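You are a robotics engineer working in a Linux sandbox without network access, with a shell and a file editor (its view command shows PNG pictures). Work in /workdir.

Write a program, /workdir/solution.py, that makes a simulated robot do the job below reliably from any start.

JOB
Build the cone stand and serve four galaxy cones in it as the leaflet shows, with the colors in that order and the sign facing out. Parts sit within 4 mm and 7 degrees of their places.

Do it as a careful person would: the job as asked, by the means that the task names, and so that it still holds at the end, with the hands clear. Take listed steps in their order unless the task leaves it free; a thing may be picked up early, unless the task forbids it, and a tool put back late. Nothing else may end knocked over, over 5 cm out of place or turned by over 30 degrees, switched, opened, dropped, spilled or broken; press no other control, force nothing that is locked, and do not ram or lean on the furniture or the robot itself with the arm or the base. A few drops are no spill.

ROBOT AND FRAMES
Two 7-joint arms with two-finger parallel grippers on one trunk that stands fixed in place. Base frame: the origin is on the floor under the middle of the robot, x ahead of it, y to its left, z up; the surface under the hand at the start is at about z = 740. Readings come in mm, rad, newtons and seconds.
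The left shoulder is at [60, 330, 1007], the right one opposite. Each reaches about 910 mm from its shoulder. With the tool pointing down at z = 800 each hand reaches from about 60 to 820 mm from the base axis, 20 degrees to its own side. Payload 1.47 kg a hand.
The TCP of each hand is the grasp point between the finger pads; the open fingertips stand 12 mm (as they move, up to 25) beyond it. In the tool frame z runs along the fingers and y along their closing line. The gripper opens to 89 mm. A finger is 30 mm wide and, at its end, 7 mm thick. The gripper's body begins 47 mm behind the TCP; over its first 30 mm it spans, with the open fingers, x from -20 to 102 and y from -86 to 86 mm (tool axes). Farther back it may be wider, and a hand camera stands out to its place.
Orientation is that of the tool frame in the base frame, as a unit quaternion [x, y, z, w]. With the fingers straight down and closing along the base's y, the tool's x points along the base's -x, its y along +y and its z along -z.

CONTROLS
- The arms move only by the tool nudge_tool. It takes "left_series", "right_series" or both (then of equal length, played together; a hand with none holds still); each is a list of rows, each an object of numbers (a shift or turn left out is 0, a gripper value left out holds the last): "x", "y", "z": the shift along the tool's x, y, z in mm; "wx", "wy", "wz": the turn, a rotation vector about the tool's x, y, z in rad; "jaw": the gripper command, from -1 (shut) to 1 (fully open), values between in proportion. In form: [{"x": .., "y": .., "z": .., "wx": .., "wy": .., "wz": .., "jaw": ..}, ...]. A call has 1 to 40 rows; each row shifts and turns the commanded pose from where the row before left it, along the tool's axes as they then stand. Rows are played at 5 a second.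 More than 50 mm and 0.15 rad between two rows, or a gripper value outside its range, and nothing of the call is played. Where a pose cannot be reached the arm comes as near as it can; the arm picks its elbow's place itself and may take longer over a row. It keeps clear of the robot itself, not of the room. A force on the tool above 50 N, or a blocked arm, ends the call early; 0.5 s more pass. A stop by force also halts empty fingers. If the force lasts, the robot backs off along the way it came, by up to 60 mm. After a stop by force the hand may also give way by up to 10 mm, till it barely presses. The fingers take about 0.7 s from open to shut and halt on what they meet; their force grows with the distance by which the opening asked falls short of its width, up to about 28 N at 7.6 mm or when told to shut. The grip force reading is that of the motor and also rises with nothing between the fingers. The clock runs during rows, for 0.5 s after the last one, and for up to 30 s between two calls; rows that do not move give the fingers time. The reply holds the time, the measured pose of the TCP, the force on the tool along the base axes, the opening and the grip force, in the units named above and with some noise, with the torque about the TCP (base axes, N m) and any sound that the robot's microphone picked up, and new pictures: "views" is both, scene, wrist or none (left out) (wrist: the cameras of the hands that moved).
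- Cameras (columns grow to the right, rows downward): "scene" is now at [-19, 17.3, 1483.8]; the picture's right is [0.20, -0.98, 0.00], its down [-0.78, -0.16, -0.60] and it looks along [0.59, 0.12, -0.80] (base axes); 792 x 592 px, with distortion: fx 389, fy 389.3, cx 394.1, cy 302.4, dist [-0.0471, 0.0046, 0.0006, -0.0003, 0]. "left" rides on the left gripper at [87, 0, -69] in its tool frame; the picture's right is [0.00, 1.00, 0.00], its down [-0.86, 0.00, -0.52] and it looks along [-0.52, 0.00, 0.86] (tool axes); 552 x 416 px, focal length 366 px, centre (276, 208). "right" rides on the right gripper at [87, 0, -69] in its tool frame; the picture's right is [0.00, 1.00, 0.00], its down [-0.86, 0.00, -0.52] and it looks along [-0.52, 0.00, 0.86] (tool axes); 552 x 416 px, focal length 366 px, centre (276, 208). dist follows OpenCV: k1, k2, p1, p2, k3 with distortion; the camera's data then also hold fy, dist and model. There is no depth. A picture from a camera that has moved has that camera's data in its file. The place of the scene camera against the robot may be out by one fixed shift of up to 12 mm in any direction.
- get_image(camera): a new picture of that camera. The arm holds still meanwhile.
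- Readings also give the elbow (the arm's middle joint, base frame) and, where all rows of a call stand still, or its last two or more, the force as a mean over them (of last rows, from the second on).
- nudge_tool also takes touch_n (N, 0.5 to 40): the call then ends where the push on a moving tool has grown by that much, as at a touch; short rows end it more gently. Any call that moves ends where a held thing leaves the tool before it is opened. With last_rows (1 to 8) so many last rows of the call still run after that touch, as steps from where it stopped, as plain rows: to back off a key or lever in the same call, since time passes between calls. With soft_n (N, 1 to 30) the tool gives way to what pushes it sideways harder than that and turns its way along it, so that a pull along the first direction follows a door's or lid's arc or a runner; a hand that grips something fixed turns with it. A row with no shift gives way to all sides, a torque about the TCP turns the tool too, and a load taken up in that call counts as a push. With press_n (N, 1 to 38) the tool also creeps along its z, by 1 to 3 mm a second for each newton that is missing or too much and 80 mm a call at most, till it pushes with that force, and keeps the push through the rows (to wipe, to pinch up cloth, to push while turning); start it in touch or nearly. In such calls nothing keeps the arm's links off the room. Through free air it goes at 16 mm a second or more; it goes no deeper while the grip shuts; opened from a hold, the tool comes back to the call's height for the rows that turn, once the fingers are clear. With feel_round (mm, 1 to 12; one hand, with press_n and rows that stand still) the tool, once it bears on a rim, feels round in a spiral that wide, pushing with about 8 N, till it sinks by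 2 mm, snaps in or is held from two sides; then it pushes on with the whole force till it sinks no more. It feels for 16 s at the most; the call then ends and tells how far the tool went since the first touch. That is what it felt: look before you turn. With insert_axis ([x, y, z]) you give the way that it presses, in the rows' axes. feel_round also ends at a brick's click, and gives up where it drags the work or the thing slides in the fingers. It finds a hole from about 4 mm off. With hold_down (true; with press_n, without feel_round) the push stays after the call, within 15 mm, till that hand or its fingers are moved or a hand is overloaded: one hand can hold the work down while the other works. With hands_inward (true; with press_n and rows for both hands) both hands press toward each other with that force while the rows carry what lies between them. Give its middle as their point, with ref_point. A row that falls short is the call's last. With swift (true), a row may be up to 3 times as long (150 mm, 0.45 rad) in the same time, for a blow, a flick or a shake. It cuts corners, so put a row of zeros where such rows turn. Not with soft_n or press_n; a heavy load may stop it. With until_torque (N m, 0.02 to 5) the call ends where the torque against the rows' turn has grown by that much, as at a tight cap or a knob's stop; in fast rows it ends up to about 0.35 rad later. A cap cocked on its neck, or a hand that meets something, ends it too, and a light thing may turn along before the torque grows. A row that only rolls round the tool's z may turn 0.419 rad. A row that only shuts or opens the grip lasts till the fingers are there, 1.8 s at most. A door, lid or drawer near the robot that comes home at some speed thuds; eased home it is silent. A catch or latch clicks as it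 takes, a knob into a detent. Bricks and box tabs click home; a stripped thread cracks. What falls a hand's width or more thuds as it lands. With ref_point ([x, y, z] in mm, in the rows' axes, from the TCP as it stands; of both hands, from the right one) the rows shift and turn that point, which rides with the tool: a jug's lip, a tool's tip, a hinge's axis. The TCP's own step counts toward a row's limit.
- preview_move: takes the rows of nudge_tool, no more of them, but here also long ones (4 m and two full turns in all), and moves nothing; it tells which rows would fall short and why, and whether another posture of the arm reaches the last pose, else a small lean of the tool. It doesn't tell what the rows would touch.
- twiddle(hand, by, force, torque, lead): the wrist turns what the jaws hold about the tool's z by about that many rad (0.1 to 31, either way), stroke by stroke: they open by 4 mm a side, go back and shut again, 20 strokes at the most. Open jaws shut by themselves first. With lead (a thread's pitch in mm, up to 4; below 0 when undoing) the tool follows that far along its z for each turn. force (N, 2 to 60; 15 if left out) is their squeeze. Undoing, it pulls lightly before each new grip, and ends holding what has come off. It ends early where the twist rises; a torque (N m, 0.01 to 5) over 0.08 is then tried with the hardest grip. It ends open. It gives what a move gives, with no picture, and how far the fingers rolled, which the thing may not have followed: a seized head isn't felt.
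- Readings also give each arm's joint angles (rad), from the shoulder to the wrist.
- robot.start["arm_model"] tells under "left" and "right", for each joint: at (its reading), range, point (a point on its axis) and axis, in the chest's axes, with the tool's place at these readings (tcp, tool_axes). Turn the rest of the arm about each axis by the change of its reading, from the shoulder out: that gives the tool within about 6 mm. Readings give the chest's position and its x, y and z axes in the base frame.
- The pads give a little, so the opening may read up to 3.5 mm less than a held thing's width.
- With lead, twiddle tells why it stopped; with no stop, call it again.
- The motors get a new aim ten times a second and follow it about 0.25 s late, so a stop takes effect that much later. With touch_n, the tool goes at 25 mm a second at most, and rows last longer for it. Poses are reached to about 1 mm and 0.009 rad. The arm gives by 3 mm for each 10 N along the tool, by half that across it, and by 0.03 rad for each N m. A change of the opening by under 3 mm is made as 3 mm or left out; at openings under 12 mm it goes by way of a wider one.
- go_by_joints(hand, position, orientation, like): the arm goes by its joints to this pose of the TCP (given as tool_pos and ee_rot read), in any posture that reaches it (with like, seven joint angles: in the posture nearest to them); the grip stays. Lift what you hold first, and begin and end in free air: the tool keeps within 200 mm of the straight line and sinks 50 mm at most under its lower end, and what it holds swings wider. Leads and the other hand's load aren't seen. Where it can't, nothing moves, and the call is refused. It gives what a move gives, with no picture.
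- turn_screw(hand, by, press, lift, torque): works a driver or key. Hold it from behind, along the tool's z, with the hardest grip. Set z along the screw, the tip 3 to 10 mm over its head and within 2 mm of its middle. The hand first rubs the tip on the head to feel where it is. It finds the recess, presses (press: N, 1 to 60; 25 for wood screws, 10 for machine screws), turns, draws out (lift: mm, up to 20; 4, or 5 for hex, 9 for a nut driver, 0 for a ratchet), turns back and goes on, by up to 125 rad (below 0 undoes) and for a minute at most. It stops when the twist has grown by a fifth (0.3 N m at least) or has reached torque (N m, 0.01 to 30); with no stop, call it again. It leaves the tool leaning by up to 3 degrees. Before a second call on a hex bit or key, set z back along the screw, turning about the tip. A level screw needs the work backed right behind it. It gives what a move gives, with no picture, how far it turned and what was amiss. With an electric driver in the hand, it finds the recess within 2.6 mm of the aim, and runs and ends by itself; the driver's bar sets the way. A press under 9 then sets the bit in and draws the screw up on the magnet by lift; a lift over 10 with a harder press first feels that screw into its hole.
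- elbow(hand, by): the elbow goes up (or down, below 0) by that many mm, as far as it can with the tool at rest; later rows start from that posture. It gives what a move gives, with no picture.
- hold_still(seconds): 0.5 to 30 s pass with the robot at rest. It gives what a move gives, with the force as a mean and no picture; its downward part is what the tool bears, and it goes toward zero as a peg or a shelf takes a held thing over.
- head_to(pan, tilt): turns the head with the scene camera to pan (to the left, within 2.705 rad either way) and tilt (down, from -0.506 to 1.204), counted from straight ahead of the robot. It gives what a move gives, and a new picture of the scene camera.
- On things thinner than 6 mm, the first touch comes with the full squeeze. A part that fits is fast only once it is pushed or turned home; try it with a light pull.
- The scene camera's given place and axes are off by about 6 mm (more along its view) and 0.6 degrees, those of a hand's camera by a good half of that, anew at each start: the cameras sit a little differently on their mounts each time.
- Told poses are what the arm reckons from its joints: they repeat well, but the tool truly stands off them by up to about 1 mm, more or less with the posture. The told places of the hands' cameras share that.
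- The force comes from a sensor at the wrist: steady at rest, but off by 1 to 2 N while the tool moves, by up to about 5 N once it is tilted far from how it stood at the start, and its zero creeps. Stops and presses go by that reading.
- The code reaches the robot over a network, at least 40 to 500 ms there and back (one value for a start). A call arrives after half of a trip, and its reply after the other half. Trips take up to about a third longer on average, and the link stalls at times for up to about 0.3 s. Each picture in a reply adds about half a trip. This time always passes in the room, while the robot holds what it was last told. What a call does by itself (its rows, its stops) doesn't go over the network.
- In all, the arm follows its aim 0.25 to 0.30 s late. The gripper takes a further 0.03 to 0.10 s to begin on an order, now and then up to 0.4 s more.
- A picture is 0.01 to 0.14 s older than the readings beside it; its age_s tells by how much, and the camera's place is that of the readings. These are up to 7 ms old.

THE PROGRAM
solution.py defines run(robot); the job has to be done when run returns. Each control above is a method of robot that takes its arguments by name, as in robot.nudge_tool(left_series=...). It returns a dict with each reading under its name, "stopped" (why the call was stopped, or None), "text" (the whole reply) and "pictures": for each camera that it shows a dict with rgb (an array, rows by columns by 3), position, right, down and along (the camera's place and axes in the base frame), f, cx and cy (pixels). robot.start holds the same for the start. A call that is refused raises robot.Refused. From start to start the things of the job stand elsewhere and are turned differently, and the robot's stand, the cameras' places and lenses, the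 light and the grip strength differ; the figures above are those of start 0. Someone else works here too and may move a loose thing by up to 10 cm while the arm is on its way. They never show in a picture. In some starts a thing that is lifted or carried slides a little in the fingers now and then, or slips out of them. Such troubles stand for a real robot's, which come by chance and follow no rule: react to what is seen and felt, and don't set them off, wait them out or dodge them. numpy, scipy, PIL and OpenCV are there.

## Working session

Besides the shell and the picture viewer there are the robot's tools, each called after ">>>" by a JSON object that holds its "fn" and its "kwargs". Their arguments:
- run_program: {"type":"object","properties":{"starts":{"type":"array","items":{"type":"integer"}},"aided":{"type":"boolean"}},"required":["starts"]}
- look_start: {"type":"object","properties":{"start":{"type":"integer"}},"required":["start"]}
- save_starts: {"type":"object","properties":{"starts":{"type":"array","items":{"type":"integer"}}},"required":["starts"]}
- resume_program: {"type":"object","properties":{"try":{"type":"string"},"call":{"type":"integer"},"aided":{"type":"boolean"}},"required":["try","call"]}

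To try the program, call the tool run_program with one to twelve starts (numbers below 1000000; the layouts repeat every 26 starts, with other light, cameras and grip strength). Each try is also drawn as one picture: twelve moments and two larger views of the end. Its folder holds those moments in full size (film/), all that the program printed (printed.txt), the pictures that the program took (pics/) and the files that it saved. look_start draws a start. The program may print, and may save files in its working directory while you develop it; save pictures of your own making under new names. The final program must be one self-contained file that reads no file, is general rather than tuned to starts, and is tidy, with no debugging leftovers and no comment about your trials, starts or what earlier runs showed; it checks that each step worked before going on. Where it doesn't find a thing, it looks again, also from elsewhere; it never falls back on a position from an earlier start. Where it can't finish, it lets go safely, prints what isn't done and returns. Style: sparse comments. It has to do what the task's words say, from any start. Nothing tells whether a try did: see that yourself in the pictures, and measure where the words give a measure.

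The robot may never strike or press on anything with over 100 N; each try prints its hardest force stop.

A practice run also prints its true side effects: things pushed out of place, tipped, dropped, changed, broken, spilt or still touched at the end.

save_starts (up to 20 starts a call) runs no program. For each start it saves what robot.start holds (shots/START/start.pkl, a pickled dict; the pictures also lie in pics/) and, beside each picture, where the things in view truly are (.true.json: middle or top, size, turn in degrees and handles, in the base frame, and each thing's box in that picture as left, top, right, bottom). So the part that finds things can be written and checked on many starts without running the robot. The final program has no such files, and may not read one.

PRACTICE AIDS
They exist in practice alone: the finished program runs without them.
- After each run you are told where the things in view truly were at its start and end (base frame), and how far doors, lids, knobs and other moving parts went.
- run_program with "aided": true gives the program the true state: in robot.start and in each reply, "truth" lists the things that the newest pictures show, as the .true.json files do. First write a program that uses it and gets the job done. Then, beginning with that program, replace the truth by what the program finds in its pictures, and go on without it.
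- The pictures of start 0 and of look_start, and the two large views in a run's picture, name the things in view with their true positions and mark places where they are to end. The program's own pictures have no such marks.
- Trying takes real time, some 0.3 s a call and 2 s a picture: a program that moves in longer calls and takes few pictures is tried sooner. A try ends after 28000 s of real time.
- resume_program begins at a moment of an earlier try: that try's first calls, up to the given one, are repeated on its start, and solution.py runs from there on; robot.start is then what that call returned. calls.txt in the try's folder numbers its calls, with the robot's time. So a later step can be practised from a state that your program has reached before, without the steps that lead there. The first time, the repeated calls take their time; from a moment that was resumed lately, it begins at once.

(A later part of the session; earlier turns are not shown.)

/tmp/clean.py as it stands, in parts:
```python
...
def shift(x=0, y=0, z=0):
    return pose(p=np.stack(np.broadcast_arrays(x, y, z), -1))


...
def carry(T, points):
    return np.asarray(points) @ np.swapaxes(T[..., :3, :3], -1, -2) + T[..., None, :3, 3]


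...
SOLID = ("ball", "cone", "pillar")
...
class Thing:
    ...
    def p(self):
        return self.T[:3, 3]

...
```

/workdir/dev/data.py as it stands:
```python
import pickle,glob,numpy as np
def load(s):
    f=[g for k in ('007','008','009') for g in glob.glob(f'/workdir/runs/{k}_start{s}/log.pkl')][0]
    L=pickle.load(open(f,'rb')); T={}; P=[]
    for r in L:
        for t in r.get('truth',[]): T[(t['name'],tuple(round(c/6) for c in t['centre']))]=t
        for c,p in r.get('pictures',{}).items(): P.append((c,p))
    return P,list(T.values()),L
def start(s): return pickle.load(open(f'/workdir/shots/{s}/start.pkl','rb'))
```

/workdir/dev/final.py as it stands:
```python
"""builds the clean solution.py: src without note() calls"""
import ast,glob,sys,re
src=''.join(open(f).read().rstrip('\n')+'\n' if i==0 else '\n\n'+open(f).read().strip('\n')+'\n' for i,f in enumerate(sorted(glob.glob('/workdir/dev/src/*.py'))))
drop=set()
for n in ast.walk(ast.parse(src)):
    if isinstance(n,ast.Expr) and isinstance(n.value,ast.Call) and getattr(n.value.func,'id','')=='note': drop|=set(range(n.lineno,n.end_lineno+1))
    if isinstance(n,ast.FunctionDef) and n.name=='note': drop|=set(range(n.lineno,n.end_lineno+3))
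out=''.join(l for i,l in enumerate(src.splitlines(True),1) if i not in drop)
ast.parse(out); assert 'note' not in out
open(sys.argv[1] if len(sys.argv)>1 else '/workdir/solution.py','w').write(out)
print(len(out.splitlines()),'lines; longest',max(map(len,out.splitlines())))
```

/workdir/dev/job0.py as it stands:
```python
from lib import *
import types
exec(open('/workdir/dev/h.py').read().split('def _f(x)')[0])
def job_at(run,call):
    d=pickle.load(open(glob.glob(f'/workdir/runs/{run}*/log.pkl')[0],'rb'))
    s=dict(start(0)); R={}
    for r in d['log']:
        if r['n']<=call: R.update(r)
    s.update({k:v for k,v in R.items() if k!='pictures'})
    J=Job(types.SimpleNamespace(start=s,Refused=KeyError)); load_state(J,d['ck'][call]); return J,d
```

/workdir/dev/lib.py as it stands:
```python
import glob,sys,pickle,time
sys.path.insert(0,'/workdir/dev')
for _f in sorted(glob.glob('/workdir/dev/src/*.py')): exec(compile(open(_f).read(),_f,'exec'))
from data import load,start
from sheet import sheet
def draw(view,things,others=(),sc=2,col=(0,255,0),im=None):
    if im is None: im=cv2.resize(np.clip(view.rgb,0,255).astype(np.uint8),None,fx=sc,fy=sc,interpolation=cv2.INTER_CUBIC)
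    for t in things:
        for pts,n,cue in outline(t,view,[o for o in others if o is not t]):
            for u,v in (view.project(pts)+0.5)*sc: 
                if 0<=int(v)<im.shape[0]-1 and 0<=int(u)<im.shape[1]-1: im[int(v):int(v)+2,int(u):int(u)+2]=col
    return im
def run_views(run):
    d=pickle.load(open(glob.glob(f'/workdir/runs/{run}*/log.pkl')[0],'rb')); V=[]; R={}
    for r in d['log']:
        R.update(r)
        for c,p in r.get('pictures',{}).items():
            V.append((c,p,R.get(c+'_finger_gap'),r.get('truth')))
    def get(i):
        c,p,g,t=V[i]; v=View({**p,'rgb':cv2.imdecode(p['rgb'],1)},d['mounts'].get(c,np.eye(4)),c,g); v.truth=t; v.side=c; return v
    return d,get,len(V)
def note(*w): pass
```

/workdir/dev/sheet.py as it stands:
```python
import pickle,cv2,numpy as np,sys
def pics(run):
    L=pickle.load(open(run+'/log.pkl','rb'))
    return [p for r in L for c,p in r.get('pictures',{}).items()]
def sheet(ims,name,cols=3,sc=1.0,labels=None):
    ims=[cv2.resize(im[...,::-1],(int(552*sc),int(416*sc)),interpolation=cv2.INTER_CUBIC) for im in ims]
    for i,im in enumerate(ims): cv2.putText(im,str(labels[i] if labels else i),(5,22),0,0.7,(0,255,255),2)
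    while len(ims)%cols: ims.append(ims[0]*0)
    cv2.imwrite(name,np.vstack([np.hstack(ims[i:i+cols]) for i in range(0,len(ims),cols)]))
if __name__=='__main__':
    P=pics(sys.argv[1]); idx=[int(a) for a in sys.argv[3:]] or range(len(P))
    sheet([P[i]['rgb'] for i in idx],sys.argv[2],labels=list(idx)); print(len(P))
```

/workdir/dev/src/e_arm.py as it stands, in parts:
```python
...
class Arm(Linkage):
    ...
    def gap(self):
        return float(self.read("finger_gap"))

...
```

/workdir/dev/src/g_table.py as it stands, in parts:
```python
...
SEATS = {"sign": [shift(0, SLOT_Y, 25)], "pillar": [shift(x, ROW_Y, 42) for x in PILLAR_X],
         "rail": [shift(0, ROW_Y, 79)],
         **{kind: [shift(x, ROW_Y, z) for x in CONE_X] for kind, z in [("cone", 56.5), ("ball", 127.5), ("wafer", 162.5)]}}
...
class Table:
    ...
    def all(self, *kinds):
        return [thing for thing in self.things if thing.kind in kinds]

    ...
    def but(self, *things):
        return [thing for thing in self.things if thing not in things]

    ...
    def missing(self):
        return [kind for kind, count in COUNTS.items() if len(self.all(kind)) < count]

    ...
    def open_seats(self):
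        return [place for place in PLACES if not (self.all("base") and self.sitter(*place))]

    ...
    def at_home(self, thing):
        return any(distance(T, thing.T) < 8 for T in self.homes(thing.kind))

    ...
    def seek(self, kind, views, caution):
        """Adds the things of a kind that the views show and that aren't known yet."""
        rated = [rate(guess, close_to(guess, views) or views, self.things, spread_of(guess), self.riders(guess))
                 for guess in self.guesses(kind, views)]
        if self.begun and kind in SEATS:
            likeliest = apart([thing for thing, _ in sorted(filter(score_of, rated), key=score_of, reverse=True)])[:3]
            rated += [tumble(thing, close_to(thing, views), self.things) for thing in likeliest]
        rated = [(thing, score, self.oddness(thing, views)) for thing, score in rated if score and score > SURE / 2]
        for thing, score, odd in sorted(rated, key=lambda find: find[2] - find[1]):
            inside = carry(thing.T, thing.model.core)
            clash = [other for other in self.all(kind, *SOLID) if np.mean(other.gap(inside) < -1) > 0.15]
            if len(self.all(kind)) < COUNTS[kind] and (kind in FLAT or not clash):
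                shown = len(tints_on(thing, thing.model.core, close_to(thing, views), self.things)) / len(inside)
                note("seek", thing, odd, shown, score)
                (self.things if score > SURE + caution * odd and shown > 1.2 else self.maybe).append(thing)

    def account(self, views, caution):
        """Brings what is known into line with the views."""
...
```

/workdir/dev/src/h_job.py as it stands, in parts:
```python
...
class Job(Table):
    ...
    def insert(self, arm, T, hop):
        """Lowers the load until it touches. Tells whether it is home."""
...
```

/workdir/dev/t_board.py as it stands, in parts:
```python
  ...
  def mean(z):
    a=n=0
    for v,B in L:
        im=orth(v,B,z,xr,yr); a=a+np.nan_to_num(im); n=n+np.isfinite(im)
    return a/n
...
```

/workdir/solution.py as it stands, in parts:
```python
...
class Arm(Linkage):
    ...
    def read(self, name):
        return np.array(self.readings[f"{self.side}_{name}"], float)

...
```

```bash
cd /workdir/dev; cat src/h_job.py
```

```text
# ---------------------------------------------------------------- the job

# Offsets at which a part is tried if it doesn't go straight in, and how coarse they are for each kind.
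HOPS = np.array([(x, y, 0) for x, y in [(0, 0), (1, 0), (-1, 0), (2, 0), (-2, 0), (0.5, 0.9), (-0.5, -0.9), (-0.5, 0.9),
                                        (0.5, -0.9), (1.5, 0.9), (-1.5, -0.9), (-1.5, 0.9), (1.5, -0.9), (0, 1.8),
                                        (0, -1.8), (3, 0), (-3, 0)]])
HOP_SIZE = {"sign": 1.3, "pillar": 1.0, "rail": 1.3, "cone": 4.0, "ball": 2.0, "wafer": 1.5}

# A part that stops no higher than this above its seat has gone in.
SLACK = {"sign": 4, "pillar": 4, "rail": 3, "cone": 5, "ball": 4.5, "wafer": 12}

# How far its board may be drawn nearer to get at a part.
DRAWS = {"sign": (80, 55, 30), "cone": (110, 80, 50)}

MOST_STEPS, MOST_IN_VAIN = 100, 26


class Job(Table):
    arm = drawn = None

    def stand(self):
        """The base and what sits fast on it."""
        return [self.the("base"), *filter(None, [self.sitter("rail", 0)])]

    def on_stand(self, part):
        return self.the("base").gap(np.r_[part.p[:2], TABLE + 9]) < 10

    # ------------------------------------------------------------ taking

    def renew(self, thing, views, hiding=()):
        """Corrects a thing's pose from close views. Tells whether they bear it out."""
        found, score = self.refit(thing, views, hiding)
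        if score is not None and score < (0.88 if thing.kind == "sign" else 0.65) and thing.kind in SEATS:
            found, score = max((found, score), tumble(found, views, [*self.but(thing), *hiding]), key=score_of)
        note("renew", thing, found, score)
        if score and score > LIKELY:
            self.correct(thing, found.T)
        return score is None or score > LIKELY

    def face_view(self, arm, thing):
        """A view of the sign's face, since views along the fingers show only its edge. None for other things."""
        return self.look_from(arm, viewpoints(arm, thing, self.things, 220, 1)) if thing.kind == "sign" else []

    def approach(self, arm, thing, hold, width, play=LEAST_PLAY):
        """Comes up to a thing with open fingers, and makes sure of its pose on the way."""
        gaps = width + spaced(play, min(GRIPS[thing.kind].play, OPEN - width), 2)
        room = np.minimum(clearance(carry(thing.T @ hold, hand_skin(gaps)), self.but(thing)) - SKIN_MARGIN, 4.5)
        self.arm = arm
        planned, views = thing.T, self.face_view(self.use(arm), thing)
        arm.open_to(gaps[(room > room[0] - 0.6).all(1)].max())
        arm.travel(thing.T @ hold @ shift(z=-LOOKS[0]), self.things)
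        for back in LOOKS:
            arm.reach(thing.T @ hold @ shift(z=-back), 8)
            views.append(arm.look())
            if not self.renew(thing, views):
                self.forget(thing)
                raise Trouble(f"the {thing} is no longer where it was")
            if angle(thing.T[:3, :3].T, planned[:3, :3].T).max() > 20 or distance(thing.T, planned) > 25:
                raise NoWay(f"the {thing} lies otherwise than it seemed")

    def grip(self, arm, thing, T, width):
        try:
            arm.reach(T, 5, touch_n=7)
            x, _, z = carry(inverse(T) @ thing.T, thing.model.skin).T
            if fingertip(width) - z[np.abs(x) < 15].min(initial=np.inf) < 10:
                # A thin thing is taken as low as its support allows.
                arm.open_to(width + LEAST_PLAY)
                arm.slide(moved(T, UP * -8), 1.3, touch_n=3)
                arm.slide(moved(arm.T, UP * 2))
                note("low", arm.T[2, 3] - T[2, 3])
            if thing.kind in PINCH:
                arm.nip(width, PINCH[thing.kind])
            else:
                arm.open_to(0)
            note("gripped", thing, float(arm.read("grip_force")), arm.asked, arm.gap, width)
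            if abs(arm.gap - width + 2) > 5 or arm.gap < arm.asked + 1:
                raise Trouble(f"the grip on the {thing} failed")
        except Trouble:
            self.back_out(arm, width + LEAST_PLAY + 2)
            raise

    def take(self, taking):
        arm, part, hold, width = taking.arm, taking.part, taking.spin @ taking.hold, taking.width
        others = self.but(part)
        arm.failed_grips.append(part.T @ hold)
        self.approach(arm, part, hold, width, taking.play)
        T, held = part.T @ hold, part.at(part.T @ taking.spin)
        way = way_out(arm, T, held, width, others)
        if way is None or hand_room(T, arm.gap, others) < -0.5:
            raise NoWay(f"the {part} has to be taken another way")
        self.grip(arm, part, T, width)
        arm.load, arm.source = held.at(inverse(arm.T) @ held.T), held.T
        self.things.remove(part)
        arm.load_view = arm.look()
        for T in way:
            arm.reach(T, 5, touch_n=20, rough=True)
        self.weigh_up(arm, arm.look())
        arm.failed_grips.pop()

    def slid(self, board, goal):
        """Each thing as it would be with a board at a goal: what is on the board goes along."""
        cargo = [board, *(part for part in self.all(*SEATS) if board.gap(np.r_[part.p[:2], TABLE + 3]) < 0)]
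        return {thing: thing.at(goal @ inverse(board.T) @ thing.T if thing in cargo else thing.T) for thing in self.things}

    def drag(self, board, goal):
        """Slides a board over the table by a block on it."""
        arm, grips = self.nearest(board), GRIPS[board.kind]
        cost = grips.cost
        for things in (self.slid(board, board.T), self.slid(board, goal)):
            poses = things.pop(board).T @ grips.T
            cost = cost + awkwardness(arm, poses, grips.width, LEAST_PLAY, list(things.values()))
        if cost.min() == np.inf:
            raise Trouble(f"no hand can get at the {board}")
        hold, width = grips.T[cost.argmin()], grips.width[cost.argmin()]
        self.approach(arm, board, hold, width)
        self.grip(arm, board, board.T @ hold, width)
        before = arm.T
        try:
            arm.reach(goal @ inverse(board.T) @ before, 4, rough=True, touch_n=25)
        finally:
            after = arm.T @ inverse(before) @ board.T
            for thing, there in self.slid(board, frame(UP, after[:3, 0], [*after[:2, 3], TABLE])).items():
                thing.T = there.T
            views = self.back_out(arm, width + GRIPS[board.kind].play, LOOKS[::-1])
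        self.renew(board, views)

    def back_out(self, arm, gap, looks=()):
        """Opens the fingers and draws them back, with views on the way."""
        arm.load, start, views = None, arm.T, []
        arm.open_to(min(gap, OPEN))
        for back in looks or LOOKS[1:]:
            arm.slide(start @ shift(z=-back), 7)
            views += [arm.look()] if looks else []
        return views

    def weigh_up(self, arm, view):
        """Follows the load where it has slid or swung in the fingers since the last look."""
        before, hold = arm.load_view, arm.load.T
        if before.agrees(view, arm.load.at(before.tool @ hold)):
            note("still", arm.load.at(view.tool @ hold))
            return
        across = np.abs(hold[1, :3]) > 0.7
        upright = min(abs((seen_in.tool @ hold)[2, 2]) for seen_in in (before, view)) > 0.94
        spread = np.r_[(1.2, 1.2, 8) if upright else np.where(across, 0.7, 4), np.where(across, 5, 1)]
        downs = [unit(seen_in.tool[2, :3] * [-1, 0, -1]) for seen_in in (view, before)[:2 - upright]]

        def apparent(seen_in, guess):
            """The load's pose in the hand and its score, in which the edges that a slide would move count most."""
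            found, share, count = fit(arm.load.at(seen_in.tool @ guess), [seen_in], spread, self.things, (12, 7, 4, 3, 2))
            if count:
                _, normals, offset, strength = match([found], seen_in, self.things, 3)
                level = np.abs(normals[:, 1]) > 0.7
                share = (share + np.sum(level * (np.abs(offset) < 1.5) * (strength > 0.15)) / (level.sum() + 2)) / 2
            return inverse(seen_in.tool) @ found.T, share * min(count / 60, 1)

        (old, usual), pads = apparent(before, hold), shift(z=fingertip(arm.gap) - 10)
        best = apparent(view, old)
        for stage, (drops, swings, bar) in enumerate([(range(0, 26, 5), (-10, 0, 10), 0.96),
                                                      ((0, 8, 16), range(-96, 97, 12), 0.6), ((-6, 0, 6), (-8, 0, 8), 0.8)]):
            if best[1] < bar * usual:
                start = best[0] if stage == 2 else old
                fits = [apparent(view, shift(*drop * down) @ pads @ turn("y", swing) @ inverse(pads) @ start)
                        for down in downs for drop in drops for swing in swings]
                best = max([best, *[(T, 0.92 * share) for T, share in fits]], key=score_of)
        note("weigh", arm.load.at(view.tool @ hold), arm.load.at(view.tool @ best[0] @ inverse(old) @ hold), best[1])
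        arm.load.T, arm.load_view = best[0] @ inverse(old) @ hold, view
        if best[1] < 0.5 * usual or angle(arm.load.axis, hold[:3, 2]) > 20:
            raise Trouble(f"the {arm.load} has swung in the hand")

    # ------------------------------------------------------------ putting

    def bring(self, arm, goal, rise):
        """Carries the load to above a goal, turned whichever way suits the arm, and returns the view from there."""
        for _ in range(4):
            poses = putting(arm, arm.load.kind, goal, inverse(arm.load.T), arm.gap, self.things, rise)[0]
            arm.travel(moved(poses[:8], UP * rise), self.things)
            view, planned = arm.look(), arm.load.T
            self.weigh_up(arm, view)
            if distance(arm.load.T, planned) < 8 and angle(arm.load.axis, planned[:3, 2]) < 8:
                return view
        raise Trouble(f"the {arm.load} keeps sliding in the hand")

    @staticmethod
    def tool_for(arm, goal):
        """The tool's pose that puts the load at the goal with the least turn from the present one."""
        return arm.carried.alike(goal) @ inverse(arm.load.T)

    def sight(self, arm, view, kind, slot):
        """The pose of the seat below the load, as a view shows it."""
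        base, *riders = self.stand()
        hiding = [*self.but(base, *riders), arm.carried]
        found, share, count = fit(base, [view], (1, 1, 0.01, 0.01, 0.01, 0.3), hiding, (5, 3, 2), riders)
        note("stand", base, found, share, count)
        if count > 150 and share < 0.35:
            raise Trouble("the stand is no longer where it was")
        if count > 60 and share > SURE:
            self.correct(base, found.T)
        if kind == "wafer":
            self.sight_ball(arm, view, slot)
        return self.seat(kind, slot)

    def sight_ball(self, arm, view, slot):
        """Makes sure of the ball below a wafer, from one side if the fingers cover it."""
        ball = self.sitter("ball", slot)
        covered = self.refit(ball, [view], [arm.carried])[1] is None
        if covered:
            arm.travel(arm.T @ shift(y=[50, -50]), self.things)
            view = arm.look()
        if not self.renew(ball, [view], [arm.carried]) or not self.sitter("ball", slot):
            raise Trouble("the ball is no longer on its seat")
        if covered:
            self.bring(arm, self.seat("wafer", slot), DEPTH["wafer"] + HOVER)

    def put(self, arm, kind, slot):
        depth = DEPTH[kind]
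        for hops in [HOPS[:3], HOPS[:9], np.vstack([HOPS[:1], HOPS[9:]])][:1 if kind == "ball" else 3]:
            view = self.bring(arm, self.seat(kind, slot), depth + HOVER)
            seat = self.sight(arm, view, kind, slot)
            if kind in ("sign", "pillar"):
                self.gauge(arm, seat)
            T = self.tool_for(arm, seat)
            arm.reach(moved(T, UP * (depth + 7)), 6)
            for hop in carry(turn("z", heading(T[:3, 1]) + 90), hops * HOP_SIZE[kind]):
                if self.insert(arm, T, hop):
                    return self.release(arm)
            arm.reach(moved(T, UP * (depth + HOVER)), 5, rough=True)
        raise Trouble(f"the {arm.load} doesn't go in")

    def gauge(self, arm, seat):
        """Touches the base beside the seat with the load, to learn how far down that reaches."""
        depth, T = DEPTH[arm.load.kind], self.tool_for(arm, seat)
        aim = moved(T, T[:3, 1] * [7, 7, 0] * -np.sign(T[0, 1] + 1e-6))
        arm.reach(moved(aim, UP * (depth + HOVER)), 6, rough=True)
        error = arm.touch_down(aim, depth + 7) - depth
        note("gauge", arm.load.kind, error)
        arm.load.T = inverse(arm.T) @ moved(arm.carried.T, UP * -error)
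        arm.slide(moved(arm.T, UP * 7), 3.5)

    def insert(self, arm, T, hop):
        """Lowers the load until it touches. Tells whether it is home."""
        kind = arm.load.kind
        aim, near = moved(T, hop), 17 if kind == "cone" else DEPTH[kind] + 3
        if kind == "cone":
            # The tip swings about the hole in the rail.
            pivot = shift(*(T @ arm.load.T @ [0, 0, 15, 1])[:3])
            aim = pivot @ twist(np.r_[0, 0, 0, hop[1], -hop[0], 0] / 72) @ inverse(pivot) @ T
        short = arm.touch_down(aim, near)
        note("insert", kind, hop[:2], short, arm.read("force"))
        if short < SLACK[kind]:
            return True
        arm.slide(moved(arm.T, UP * max(near - short, 4)), 3)
        return False

    def release(self, arm):
        """Lets go, and sees whether the part stayed."""
        part = arm.carried
        self.things.append(part)
        views = self.back_out(arm, arm.gap + 10, LOOKS[::-1]) + self.face_view(arm, part)
        if not self.renew(part, views):
            self.forget(part)
            raise Trouble(f"the {part} didn't stay where it was put")

    def resting_place(self, arm, seat):
        """A free place on the table for the load, if possible one from which it can be taken to its seat. Failing
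        any, the place that it came from."""
        load, hold = arm.load, inverse(arm.load.T)
        spots = grid(range(360, 720, 30), np.arange(-420, self.the("cone board").p[1], 30), [TABLE + 5])
        room = np.min([thing.gap(spots) for thing in self.things], 0) - load.model.radius
        cost = np.maximum(70 - room, 0) / 8 + sum(np.abs(np.linalg.norm(spots - other.shoulder, axis=1) - 600)
                                                  for other in self.arms) / 150
        best = np.inf, arm.source
        for _ in range(4):
            spot = spots[cost.argmin()]
            cost[np.linalg.norm(spots - spot, axis=1) < 90] = np.inf
            for T, there in laid(load.kind):
                rest = shift(*spot[:2]) @ T
                there += putting(arm, load.kind, rest, hold, arm.gap, self.things, HOVER)[1].min(initial=np.inf)
                if there < best[0] and clearance(carry(rest, load.model.shell) + 9 * UP, self.things).min() > 5:
                    back = best_taking(self.arms, load.at(rest), self.things, seat, min(best[0] - there, 30))
                    best = min(best, (there + (back.cost if back else 40), rest), key=lambda pair: pair[0])
            if best[0] < 22:
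                break
        note("rest", best[0])
        return best[1]

    def lay_down(self, arm, seat):
        rest = self.resting_place(arm, seat)
        self.bring(arm, rest, HOVER)
        T = self.tool_for(arm, rest)
        arm.reach(moved(T, UP * 8), 5, rough=True, touch_n=4)
        arm.slide(moved(T, UP * -3), 1.5, touch_n=3)
        self.release(arm)

    # ------------------------------------------------------------ the steps

    def advance(self):
        """Seats one part of the first step that isn't done, or brings one nearer."""
        kind = self.open_seats()[0][0]
        slots = [slot for name, slot in self.open_seats() if name == kind]
        seated = [self.sitter(kind, slot, (30, 30, 30)) for slot in range(len(SEATS[kind]))]
        pairs = [(seated[slot], slot) for slot in slots if seated[slot]] or [
            (part, self.order.index(part.colour) if part.colour else slots[0])
            for part in self.all(kind) if part not in seated]
        pairs.sort(key=lambda pair: (not self.on_stand(pair[0]), np.linalg.norm(self.nearest(pair[0]).shoulder - pair[0].p)))
        for part in self.but(*self.seated(), *self.all(kind, *FIXTURES)):
            if self.on_stand(part) or any(self.blocks(part, kind, slot) for slot in slots):
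                return self.relay([(part, 0)])
        for part, slot in pairs:
            taking = best_taking(self.arms, part, self.but(part), self.seat(kind, slot))
            if taking:
                note("plan", part, slot, True, taking.cost, taking.arm.side, taking.width)
                self.take(taking)
                return self.put(taking.arm, kind, slot)
        return self.relay(pairs)

    def blocks(self, part, kind, slot):
        """Whether a part lies in the way of another one down to its seat."""
        column = carry(moved(self.seat(kind, slot), UP * [[0], [30], [60]]), MODELS[kind].shell)
        return part.gap(column).min() < 2

    def relay(self, pairs):
        """Brings one of some parts to a place from which it can be taken to its seat."""
        for part, slot in pairs:
            taking = best_taking(self.arms, part, self.but(part))
            if self.make_room(part, taking.cost - 5 if taking else np.inf):
                return None
            if taking:
                note("plan", part, slot, False, taking.cost, taking.arm.side, taking.width)
                self.take(taking)
                return self.lay_down(taking.arm, self.seat(part.kind, slot))
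        return self.dislodge(pairs[0][0])

    def dislodge(self, part):
        """Looks closely at a part that no hand can take, and pushes it to where there is more room."""
        before = part.T
        self.take_stock(self.look_at(part, 240, 3))
        if part not in self.things or distance(before, part.T) > 3:
            return
        shove = min((shove for arm in self.arms for shove in shoves(arm, part, self.but(part), self.top)),
                    key=lambda shove: shove.cost, default=None)
        if not shove or self.at_home(part):
            raise Stuck(f"no hand can get at the {part}")
        note("shove", part, shove.cost, shove.way, shove.length, shove.pressed)
        arm = self.arm = self.use(shove.arm)
        arm.open_to(0)
        arm.travel(shove.start @ shift(z=-LOOKS[0]), self.things)
        blocked = arm.slide(shove.start, 5, touch_n=4)
        if shove.pressed:
            arm.slide(moved(arm.T, UP * -25), 2, touch_n=3)
            arm.slide(moved(arm.T, shove.way * shove.length), 3, press_n=4, insert_axis=(-arm.T[2, :3]).tolist())
        elif not blocked:
            arm.slide(moved(arm.T, shove.way * shove.length), 4, touch_n=4)
        part.T = moved(part.T, (arm.T - shove.start)[:3, 3] * [1, 1, 0])
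        self.forget(part)
        arm.slide(moved(arm.T, 4 * (UP if shove.pressed else -shove.way)), 4)
        self.back_out(arm, 0, LOOKS[:1])

    def free_way(self, board, goal):
        """Whether the board can slide to a goal without meeting anything that stands clear of it now."""
        others = [thing for thing in self.but(board) if board.gap(carry(thing.T, thing.model.shell)).min() > 3]
        skin = board.model.skin[board.model.skin[:, 2] > 4][::5]
        return clearance(carry(between(board.T, goal, 15), skin), others).min() > 2

    def make_room(self, part, limit):
        """Draws a board nearer if that lets a hand take the part at a cost below the limit."""
        if self.drawn or part.kind not in DRAWS:
            return False
        board = self.the(HOLDERS[part.kind][0])
        for way in DRAWS[part.kind]:
            goal = moved(board.T, -way * board.T[:3, 0] * np.sign(board.T[0, 0]))
            things = self.slid(board, goal)
            if self.free_way(board, goal) and best_taking(self.arms, things.pop(part), list(things.values()), limit=limit):
                note("drag", way, limit)
                self.drawn = part.kind, board.T
                self.drag(board, goal)
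                self.take_stock(self.look_at(part, 260, 2))
                return True
        return False

    def tidy(self):
        """Puts back the board that was drawn nearer."""
        kind, home = self.drawn
        board = self.the(HOLDERS[kind][0])
        if distance(board.T, home) > 10:
            self.drag(board, home)
        self.drawn = None

    def recover(self):
        """Frees the hand in use, and looks round the place where things went wrong."""
        spot = Thing("ball", shift(*(self.forgotten[-1].T if self.forgotten else self.arm.T)[:2, 3], TABLE + 30))
        if self.arm.load:
            self.lay_down(self.use(self.arm), self.seat(self.arm.load.kind, 0))
        self.take_stock(self.look_at(spot, 360, 3))

    def inspect(self):
        """Looks the whole stand over."""
        base = self.the("base")
        self.take_stock([view for x in (-70, 70)
                         for view in self.look_at(Thing("ball", base.T @ shift(x, ROW_Y, 125)), 300, 2)])

    def build(self):
        inspected, troubled, left = False, False, []
        for _ in range(MOST_STEPS):
            note("step")
            left.append(len(self.open_seats()))
            if len(left) > MOST_IN_VAIN and np.diff(left)[-MOST_IN_VAIN:].min() >= 0:
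                break
            try:
                if troubled or self.missing():
                    self.recover()
                    troubled = False
                elif self.drawn and all(kind != self.drawn[0] for kind, _ in self.open_seats()):
                    self.tidy()
                elif self.open_seats():
                    inspected = False
                    self.advance()
                elif not inspected:
                    self.inspect()
                    inspected = True
                else:
                    return self.use(None)
            except Trouble as trouble:
                print(trouble)
                note("trouble", trouble)
                troubled = troubled or not isinstance(trouble, NoWay)
        raise Stuck("too much has gone wrong")

    def give_up(self, reason):
        """Puts down what is held, takes the hands away and tells what is left to do."""
        print(f"The job is not finished: {reason}.")
        for arm in self.arms:
            with contextlib.suppress(Trouble, Stuck):
                if arm.load:
                    self.lay_down(arm, None)
            with contextlib.suppress(Trouble):
                if arm.load:
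                    arm.slide(moved(arm.T, UP * (TABLE - arm.T[2, 3])), 4, touch_n=4)
                    self.back_out(arm, arm.gap + 8)
                arm.travel(PARKED[arm.side], self.things)
        left = self.open_seats()
        print("Not in place:", ", ".join(f"{kind} {slot + 1}" for kind, slot in left) or "nothing that was seen")


def note(*what):
    pass


def run(robot):
    job = Job(robot)
    try:
        job.survey()
        job.build()
    except Exception as reason:
        job.give_up(reason)
    else:
        print("The stand is built and the four cones are served.")
```

```bash
cd /workdir/dev; cp -r src src_bak13; grep -n "^SOLID\|^FLAT\|^FIXTURES" src/*.py; cat > /tmp/e1.py <<'EOF'
import sys
sys.path.insert(0,'/workdir/dev'); from ed import *
sub('g','''            clash = [other for other in self.all(kind, *SOLID) if np.mean(other.gap(inside) < -1) > 0.15]
''','''            rivals = self.all(kind) if kind == "wafer" and self.at_home(thing) else self.all(kind, *SOLID)
            clash = [other for other in rivals if np.mean(other.gap(inside) < -1) > 0.15]
''')
EOF
cat > /tmp/t1.py <<'EOF'
import sys
sys.path.insert(0,'/workdir/dev')
from job0 import *
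J,d=job_at('052_start344',737)
print([ (t.kind, t.p.round(1)) for t in J.things if t.kind in('ball','wafer')], J.forgotten, J.missing())
T=shift(440.4,221.1,911.6)
w=Thing('wafer',T)
ins=carry(w.T,w.model.core)
for o in J.things: 
    f=np.mean(o.gap(ins)<-1)
    if f>0: print(o,f)
print(J.at_home(w))
EOF
export OMP_NUM_THREADS=1 OPENBLAS_NUM_THREADS=1; time python3 /tmp/t1.py; grep -n "def run_views" -A14 lib.py
```

```text
src/b_models.py:39:FIXTURES = ("leaflet", "base", "cone board", "topping board")
src/b_models.py:40:FLAT = (*FIXTURES, "rail", "sign")
src/b_models.py:42:SOLID = ("ball", "cone", "pillar")
[('wafer', array([ 791.5, -265.4,  781.5])), ('wafer', array([ 719.8, -259.8,  781.5])), ('wafer', array([ 755.5, -262.6,  781.4])), ('ball', array([439.8, 217.3, 876.8])), ('ball', array([495.9, 175.8, 877.2])), ('ball', array([598. ,  84.7, 877.5])), ('ball', array([548.9, 128.7, 877.3]))] [<lib.Thing object at 0x7fa3c69d22e0>] ['wafer']
blue ball 0.325
True
13:def run_views(run):
14-    d=pickle.load(open(glob.glob(f'/workdir/runs/{run}*/log.pkl')[0],'rb')); V=[]; R={}
15-    for r in d['log']:
16-        R.update(r)
17-        for c,p in r.get('pictures',{}).items():
18-            V.append((c,p,R.get(c+'_finger_gap'),r.get('truth')))
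19-    def get(i):
20-        c,p,g,t=V[i]; v=View({**p,'rgb':cv2.imdecode(p['rgb'],1)},d['mounts'].get(c,np.eye(4)),c,g); v.truth=t; v.side=c; return v
21-    return d,get,len(V)
22-def note(*w): pass
real	0m5.303s
user	0m4.896s
sys	0m0.360s
```

```bash
cd /workdir/dev; python3 /tmp/e1.py; cat > /tmp/t1.py <<'EOF'
import sys
sys.path.insert(0,'/workdir/dev')
from job0 import *
J,d=job_at('052_start344',737)
for t in J.things:
    if t.kind in SEATS:
        ins=carry(t.T,t.model.core)
        for o in J.but(t):
            f=np.mean(o.gap(ins)<-1)
            if f>0.02 and o.kind in SOLID: print(t,o,round(f,2))
_,get,n=run_views('052_start344')
J.account([get(i) for i in (134,135,136)],1)
print(J.missing(), J.open_seats())
EOF
export OMP_NUM_THREADS=1 OPENBLAS_NUM_THREADS=1; time python3 /tmp/t1.py; python3 final.py
```

```text
blue ball cone 0.15
pink ball cone 0.12
purple ball cone 0.12
black ball cone 0.12
[] [('wafer', 1), ('wafer', 2), ('wafer', 3)]
2072 lines; longest 126
real	0m21.270s
user	0m19.294s
sys	0m2.339s
```

```bash
cd /workdir/dev; cat > /tmp/e1.py <<'EOF'
import sys
sys.path.insert(0,'/workdir/dev'); from ed import *
sub('g','''            rivals = self.all(kind) if kind == "wafer" and self.at_home(thing) else self.all(kind, *SOLID)
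''','''            nested = kind in ("ball", "wafer") and self.at_home(thing)
            rivals = self.all(kind) if nested else self.all(kind, *SOLID)
''')
EOF
python3 /tmp/e1.py; python3 final.py; python3 -c "
import ast;ast.parse(open('/workdir/solution.py').read())"; grep -n "#" /workdir/solution.py | cut -c1-150 | head -70; grep -n "open(\|pickle\|truth\|print(" /workdir/solution.py; head -30 /workdir/solution.py; cp /workdir/solution.py /workdir/dev/final_v1.py
```

```text
2073 lines; longest 126
28:# ---------------------------------------------------------------- geometry
148:# ---------------------------------------------------------------- what the things look like
281:# ---------------------------------------------------------------- the gripper
331:# ---------------------------------------------------------------- pictures
583:# ---------------------------------------------------------------- searching pictures
765:    # A sheen can take the colour from a wooden plate, whose holes tell it well enough.
805:# ---------------------------------------------------------------- the arms
901:# Ways into free air, the likeliest first: the level that hand and load rise to, and how far they go in and aside.
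1080:# ---------------------------------------------------------------- grips
1084:# By how much the fingers pinch the things that the full squeeze would break.
1086:# How far a part goes into its seat.
1117:                # Pads that end short of the thickest place may squeeze the thing out.
1213:        # A straight wrist may turn over.
1356:# ---------------------------------------------------------------- the table
1379:# Where the parts go on the base, in the leaflet's order.
1384:# How far a seated part may seem to be off: sideways, in height and in lean. One that isn't home stands much higher.
1637:# ---------------------------------------------------------------- the job
1639:# Offsets at which a part is tried if it doesn't go straight in, and how coarse they are for each kind.
1645:# A part that stops no higher than this above its seat has gone in.
1648:# How far its board may be drawn nearer to get at a part.
1664:    # ------------------------------------------------------------ taking
1701:                # A thin thing is taken as low as its support allows.
1801:    # ------------------------------------------------------------ putting
1873:            # The tip swings about the hole in the rail.
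1921:    # ------------------------------------------------------------ the steps
2045:                print(trouble)
2051:        print(f"The job is not finished: {reason}.")
2062:        print("Not in place:", ", ".join(f"{kind} {slot + 1}" for kind, slot in left) or "nothing that was seen")
2073:        print("The stand is built and the four cones are served.")
"""Builds the cone stand and serves four galaxy cones in it. Lengths are in mm."""
import collections
import contextlib
import itertools

import cv2
import numpy as np
from scipy.optimize import least_squares, linear_sum_assignment
from scipy.spatial.transform import Rotation

TABLE = 740.0
UP = np.array([0.0, 0.0, 1.0])
HANDS = ("left", "right")


class Trouble(Exception):
    """Something didn't go as planned; the step is to be looked at and tried again."""


class NoWay(Trouble):
    """The hand has no clear way on, and has touched nothing."""


class Stuck(Exception):
    """The job can't be finished."""


# ---------------------------------------------------------------- geometry

def unit(v):
```

>>> {"fn": "run_program", "kwargs": {"starts": [400,401,402,403,404]}}

```text
start 400: the program ran to its end; ended at 1120 s after 719 calls; force stops 0; side effects: none; picture: runs/053_start400/film.png
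truly, at the start (base frame, mm): cone stand base middle [433.0, 38.0, 749.0], turned -174.0 degrees; galaxy sign middle [797.0, -215.0, 772.0], turned -90.0 degrees; stand pillar middle [653.0, -21.0, 782.0], turned 155.0 degrees; stand pillar middle [537.0, -134.0, 791.0], turned 12.0 degrees; holed rail middle [651.0, 371.0, 764.0], turned 0.0 degrees; waffle cone middle [385.0, 248.0, 754.0], turned 92.0 degrees; blue ice cream ball middle [666.0, -160.0, 771.0], turned -90.0 degrees; wafer roll middle [616.0, -248.0, 783.0], turned -90.0 degrees; waffle cone middle [650.0, 530.0, 754.0], turned 96.0 degrees; pink ice cream ball middle [634.0, -312.0, 762.0], turned 20.0 degrees; wafer roll middle [652.0, -248.0, 783.0], turned -90.0 degrees; waffle cone middle [345.0, 427.0, 754.0], turned 75.0 degrees; black ice cream ball middle [888.0, -230.0, 762.0], turned 84.0 degrees; wafer roll middle [688.0, -248.0, 783.0], turned -90.0 degrees; waffle cone middle [560.0, 215.0, 754.0], turned -20.0 degrees; purple ice cream ball middle [665.0, 185.0, 762.0], turned -98.0 degrees
truly, at the end (base frame, mm): cone stand base middle [433.0, 38.0, 749.0], turned -174.0 degrees; galaxy sign middle [429.0, 80.0, 774.0], turned -174.0 degrees; stand pillar middle [288.0, 10.0, 791.0], turned -179.0 degrees; holed rail middle [435.0, 25.0, 828.0], turned 6.0 degrees; waffle cone middle [469.0, 28.0, 806.0], turned 123.0 degrees; blue ice cream ball middle [536.0, 33.0, 877.0], turned -9.0 degrees; wafer roll middle [535.0, 34.0, 912.0], turned -64.0 degrees; waffle cone middle [333.0, 15.0, 806.0], turned 28.0 degrees; pink ice cream ball middle [472.0, 27.0, 877.0], turned -174.0 degrees; wafer roll middle [474.0, 26.0, 912.0], turned -59.0 degrees; waffle cone middle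 [536.0, 34.0, 805.0], turned 62.0 degrees; black ice cream ball middle [398.0, 24.0, 877.0], turned 20.0 degrees; wafer roll middle [398.0, 24.0, 912.0], turned -49.0 degrees; waffle cone middle [401.0, 22.0, 806.0], turned 17.0 degrees; purple ice cream ball middle [330.0, 16.0, 877.0], turned 89.0 degrees; wafer roll middle [330.0, 17.0, 912.0], turned -39.0 degrees
The stand is built and the four cones are served.

start 401: the program ran to its end; ended at 1715 s after 1002 calls; force stops 0; side effects: none; picture: runs/053_start401/film.png
truly, at the start (base frame, mm): cone stand base middle [659.0, 193.0, 749.0], turned -80.0 degrees; galaxy sign middle [797.0, -115.0, 772.0], turned -90.0 degrees; stand pillar middle [490.0, -212.0, 782.0], turned 70.0 degrees; stand pillar middle [413.0, 32.0, 782.0], turned -129.0 degrees; holed rail middle [651.0, 471.0, 764.0], turned 0.0 degrees; waffle cone middle [311.0, 287.0, 754.0], turned 111.0 degrees; blue ice cream ball middle [492.0, 152.0, 762.0], turned 130.0 degrees; wafer roll middle [616.0, -148.0, 783.0], turned -90.0 degrees; waffle cone middle [527.0, 328.0, 754.0], turned -42.0 degrees; pink ice cream ball middle [638.0, -205.0, 762.0], turned 18.0 degrees; wafer roll middle [652.0, -148.0, 783.0], turned -90.0 degrees; waffle cone middle [889.0, 525.0, 754.0], turned 30.0 degrees; black ice cream ball middle [898.0, -134.0, 762.0], turned 39.0 degrees; wafer roll middle [688.0, -148.0, 783.0], turned -90.0 degrees; waffle cone middle [590.0, 646.0, 754.0], turned -116.0 degrees; purple ice cream ball middle [384.0, -114.0, 762.0], turned 48.0 degrees
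truly, at the end (base frame, mm): cone stand base middle [659.0, 193.0, 749.0], turned -80.0 degrees; galaxy sign middle [617.0, 186.0, 774.0], turned -80.0 degrees; stand pillar middle [647.0, 341.0, 791.0], turned 120.0 degrees; stand pillar middle [698.0, 50.0, 791.0], turned 122.0 degrees; holed rail middle [673.0, 196.0, 828.0], turned -80.0 degrees; waffle cone middle [656.0, 296.0, 805.0], turned 89.0 degrees; blue ice cream ball middle [658.0, 296.0, 877.0], turned 40.0 degrees; wafer roll middle [660.0, 296.0, 912.0], turned -75.0 degrees; waffle cone middle [667.0, 229.0, 806.0], turned 139.0 degrees; pink ice cream ball middle [665.0, 232.0, 877.0], turned -48.0 degrees; wafer roll middle [664.0, 234.0, 912.0], turned -145.0 degrees; waffle cone middle [690.0, 95.0, 805.0], turned 3.0 degrees; black ice cream ball middle [679.0, 160.0, 877.0], turned 24.0 degrees; wafer roll middle [680.0, 158.0, 912.0], turned -114.0 degrees; waffle cone middle [679.0, 161.0, 805.0], turned 145.0 degrees; purple ice cream ball middle [689.0, 92.0, 877.0], turned 163.0 degrees
the pillar is no longer in the left hand
the cone has to be taken another way
the cone is no longer in the left hand
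the grip on the cone failed
The stand is built and the four cones are served.

start 402: the program ran to its end; ended at 1436 s after 844 calls; force stops 0; side effects: cone wafer2 broken; picture: runs/053_start402/film.png
truly, at the start (base frame, mm): cone stand base middle [487.0, 191.0, 749.0], turned -1.0 degrees; galaxy sign middle [779.0, -228.0, 772.0], turned -78.0 degrees; stand pillar middle [348.0, -139.0, 782.0], turned 129.0 degrees; stand pillar middle [515.0, -97.0, 782.0], turned 16.0 degrees; holed rail middle [651.0, 371.0, 764.0], turned 0.0 degrees; waffle cone middle [720.0, 301.0, 770.0], turned 4.0 degrees; blue ice cream ball middle [616.0, -189.0, 771.0], turned 66.0 degrees; wafer roll middle [609.0, -297.0, 783.0], turned -78.0 degrees; waffle cone middle [890.0, 359.0, 756.0], turned -171.0 degrees; pink ice cream ball middle [554.0, 18.0, 762.0], turned -82.0 degrees; wafer roll middle [644.0, -290.0, 783.0], turned -78.0 degrees; waffle cone middle [477.0, 541.0, 754.0], turned 98.0 degrees; black ice cream ball middle [444.0, -38.0, 762.0], turned -43.0 degrees; wafer roll middle [679.0, -283.0, 783.0], turned -78.0 degrees; waffle cone middle [646.0, 535.0, 761.0], turned 149.0 degrees; purple ice cream ball middle [492.0, -223.0, 771.0], turned -115.0 degrees
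truly, at the end (base frame, mm): cone stand base middle [487.0, 191.0, 749.0], turned -1.0 degrees; galaxy sign middle [486.0, 149.0, 774.0], turned -1.0 degrees; stand pillar middle [340.0, 209.0, 791.0], turned 158.0 degrees; stand pillar middle [635.0, 203.0, 791.0], turned -15.0 degrees; holed rail middle [488.0, 206.0, 828.0], turned -1.0 degrees; waffle cone middle [522.0, 206.0, 805.0], turned 104.0 degrees; blue ice cream ball middle [383.0, 205.0, 877.0], turned 101.0 degrees; wafer roll middle [382.0, 205.0, 912.0], turned -21.0 degrees; waffle cone middle [590.0, 203.0, 806.0], turned 104.0 degrees; pink ice cream ball middle [451.0, 205.0, 877.0], turned -24.0 degrees; wafer roll middle [452.0, 204.0, 912.0], turned -41.0 degrees; waffle cone middle [385.0, 207.0, 806.0], turned -13.0 degrees; black ice cream ball middle [522.0, 209.0, 877.0], turned -73.0 degrees; wafer roll middle [522.0, 210.0, 912.0], turned -51.0 degrees; waffle cone middle [454.0, 206.0, 805.0], turned 9.0 degrees; purple ice cream ball middle [594.0, 202.0, 877.0], turned -40.0 degrees
the cone is no longer where it was
the cone is no longer where it was
The stand is built and the four cones are served.

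start 403: the program ran to its end; ended at 1268 s after 779 calls; force stops 0; side effects: none; picture: runs/053_start403/film.png
truly, at the start (base frame, mm): cone stand base middle [443.0, 75.0, 749.0], turned 93.0 degrees; galaxy sign middle [797.0, -215.0, 772.0], turned -90.0 degrees; stand pillar middle [750.0, -157.0, 791.0], turned -123.0 degrees; stand pillar middle [402.0, -152.0, 782.0], turned 156.0 degrees; holed rail middle [651.0, 371.0, 764.0], turned 0.0 degrees; waffle cone middle [383.0, 373.0, 754.0], turned 79.0 degrees; blue ice cream ball middle [624.0, -153.0, 771.0], turned 10.0 degrees; wafer roll middle [616.0, -248.0, 783.0], turned -90.0 degrees; waffle cone middle [673.0, 539.0, 754.0], turned -88.0 degrees; pink ice cream ball middle [688.0, -313.0, 762.0], turned -28.0 degrees; wafer roll middle [652.0, -248.0, 783.0], turned -90.0 degrees; waffle cone middle [538.0, 515.0, 764.0], turned -139.0 degrees; black ice cream ball middle [904.0, -167.0, 762.0], turned -154.0 degrees; wafer roll middle [688.0, -248.0, 783.0], turned -90.0 degrees; waffle cone middle [664.0, 273.0, 754.0], turned 86.0 degrees; purple ice cream ball middle [717.0, 104.0, 762.0], turned 173.0 degrees
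truly, at the end (base frame, mm): cone stand base middle [443.0, 75.0, 749.0], turned 93.0 degrees; galaxy sign middle [485.0, 78.0, 774.0], turned 93.0 degrees; stand pillar middle [421.0, 222.0, 791.0], turned -81.0 degrees; stand pillar middle [437.0, -74.0, 791.0], turned 159.0 degrees; holed rail middle [430.0, 74.0, 828.0], turned -87.0 degrees; waffle cone middle [434.0, -28.0, 806.0], turned -38.0 degrees; blue ice cream ball middle [433.0, -31.0, 877.0], turned 59.0 degrees; wafer roll middle [433.0, -31.0, 912.0], turned -57.0 degrees; waffle cone middle [425.0, 176.0, 805.0], turned -44.0 degrees; pink ice cream ball middle [429.0, 41.0, 877.0], turned -110.0 degrees; wafer roll middle [428.0, 41.0, 912.0], turned -58.0 degrees; waffle cone middle [431.0, 41.0, 805.0], turned -50.0 degrees; black ice cream ball middle [430.0, 105.0, 877.0], turned -170.0 degrees; wafer roll middle [431.0, 105.0, 912.0], turned -47.0 degrees; waffle cone middle [428.0, 107.0, 806.0], turned 73.0 degrees; purple ice cream ball middle [427.0, 176.0, 877.0], turned -125.0 degrees
the cone has to be taken another way
there is no clear way for the right hand
the black ball didn't stay where it was put
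The stand is built and the four cones are served.

start 404: the program ran to its end; ended at 1484 s after 939 calls; force stops 0; side effects: none; picture: runs/053_start404/film.png
truly, at the start (base frame, mm): cone stand base middle [631.0, 100.0, 749.0], turned -88.0 degrees; galaxy sign middle [797.0, -215.0, 772.0], turned -90.0 degrees; stand pillar middle [662.0, -294.0, 782.0], turned 5.0 degrees; stand pillar middle [889.0, -160.0, 782.0], turned 77.0 degrees; holed rail middle [651.0, 371.0, 764.0], turned 0.0 degrees; waffle cone middle [784.0, 539.0, 761.0], turned -155.0 degrees; blue ice cream ball middle [611.0, -182.0, 771.0], turned 51.0 degrees; wafer roll middle [616.0, -248.0, 783.0], turned -90.0 degrees; waffle cone middle [643.0, 556.0, 754.0], turned 68.0 degrees; pink ice cream ball middle [506.0, 172.0, 762.0], turned 28.0 degrees; wafer roll middle [652.0, -248.0, 783.0], turned -90.0 degrees; waffle cone middle [419.0, 401.0, 754.0], turned -163.0 degrees; black ice cream ball middle [476.0, 78.0, 762.0], turned -28.0 degrees; wafer roll middle [688.0, -248.0, 783.0], turned -90.0 degrees; waffle cone middle [762.0, 470.0, 803.0], turned -90.0 degrees; purple ice cream ball middle [430.0, -92.0, 762.0], turned 117.0 degrees
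truly, at the end (base frame, mm): cone stand base middle [631.0, 100.0, 749.0], turned -88.0 degrees; galaxy sign middle [589.0, 99.0, 774.0], turned -88.0 degrees; stand pillar middle [639.0, 249.0, 791.0], turned -13.0 degrees; stand pillar middle [651.0, -47.0, 791.0], turned 49.0 degrees; holed rail middle [645.0, 100.0, 828.0], turned -88.0 degrees; waffle cone middle [646.0, 65.0, 805.0], turned 131.0 degrees; blue ice cream ball middle [641.0, 199.0, 877.0], turned 62.0 degrees; wafer roll middle [642.0, 199.0, 912.0], turned 7.0 degrees; waffle cone middle [650.0, -2.0, 806.0], turned 138.0 degrees; pink ice cream ball middle [644.0, 131.0, 877.0], turned 26.0 degrees; wafer roll middle [644.0, 131.0, 912.0], turned -38.0 degrees; waffle cone middle [641.0, 201.0, 805.0], turned 75.0 degrees; black ice cream ball middle [645.0, 63.0, 877.0], turned -51.0 degrees; wafer roll middle [644.0, 64.0, 912.0], turned -58.0 degrees; waffle cone middle [644.0, 134.0, 805.0], turned -154.0 degrees; purple ice cream ball middle [652.0, -6.0, 877.0], turned 175.0 degrees
the sign is no longer in the right hand
the wafer is no longer in the right hand
The stand is built and the four cones are served.
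```

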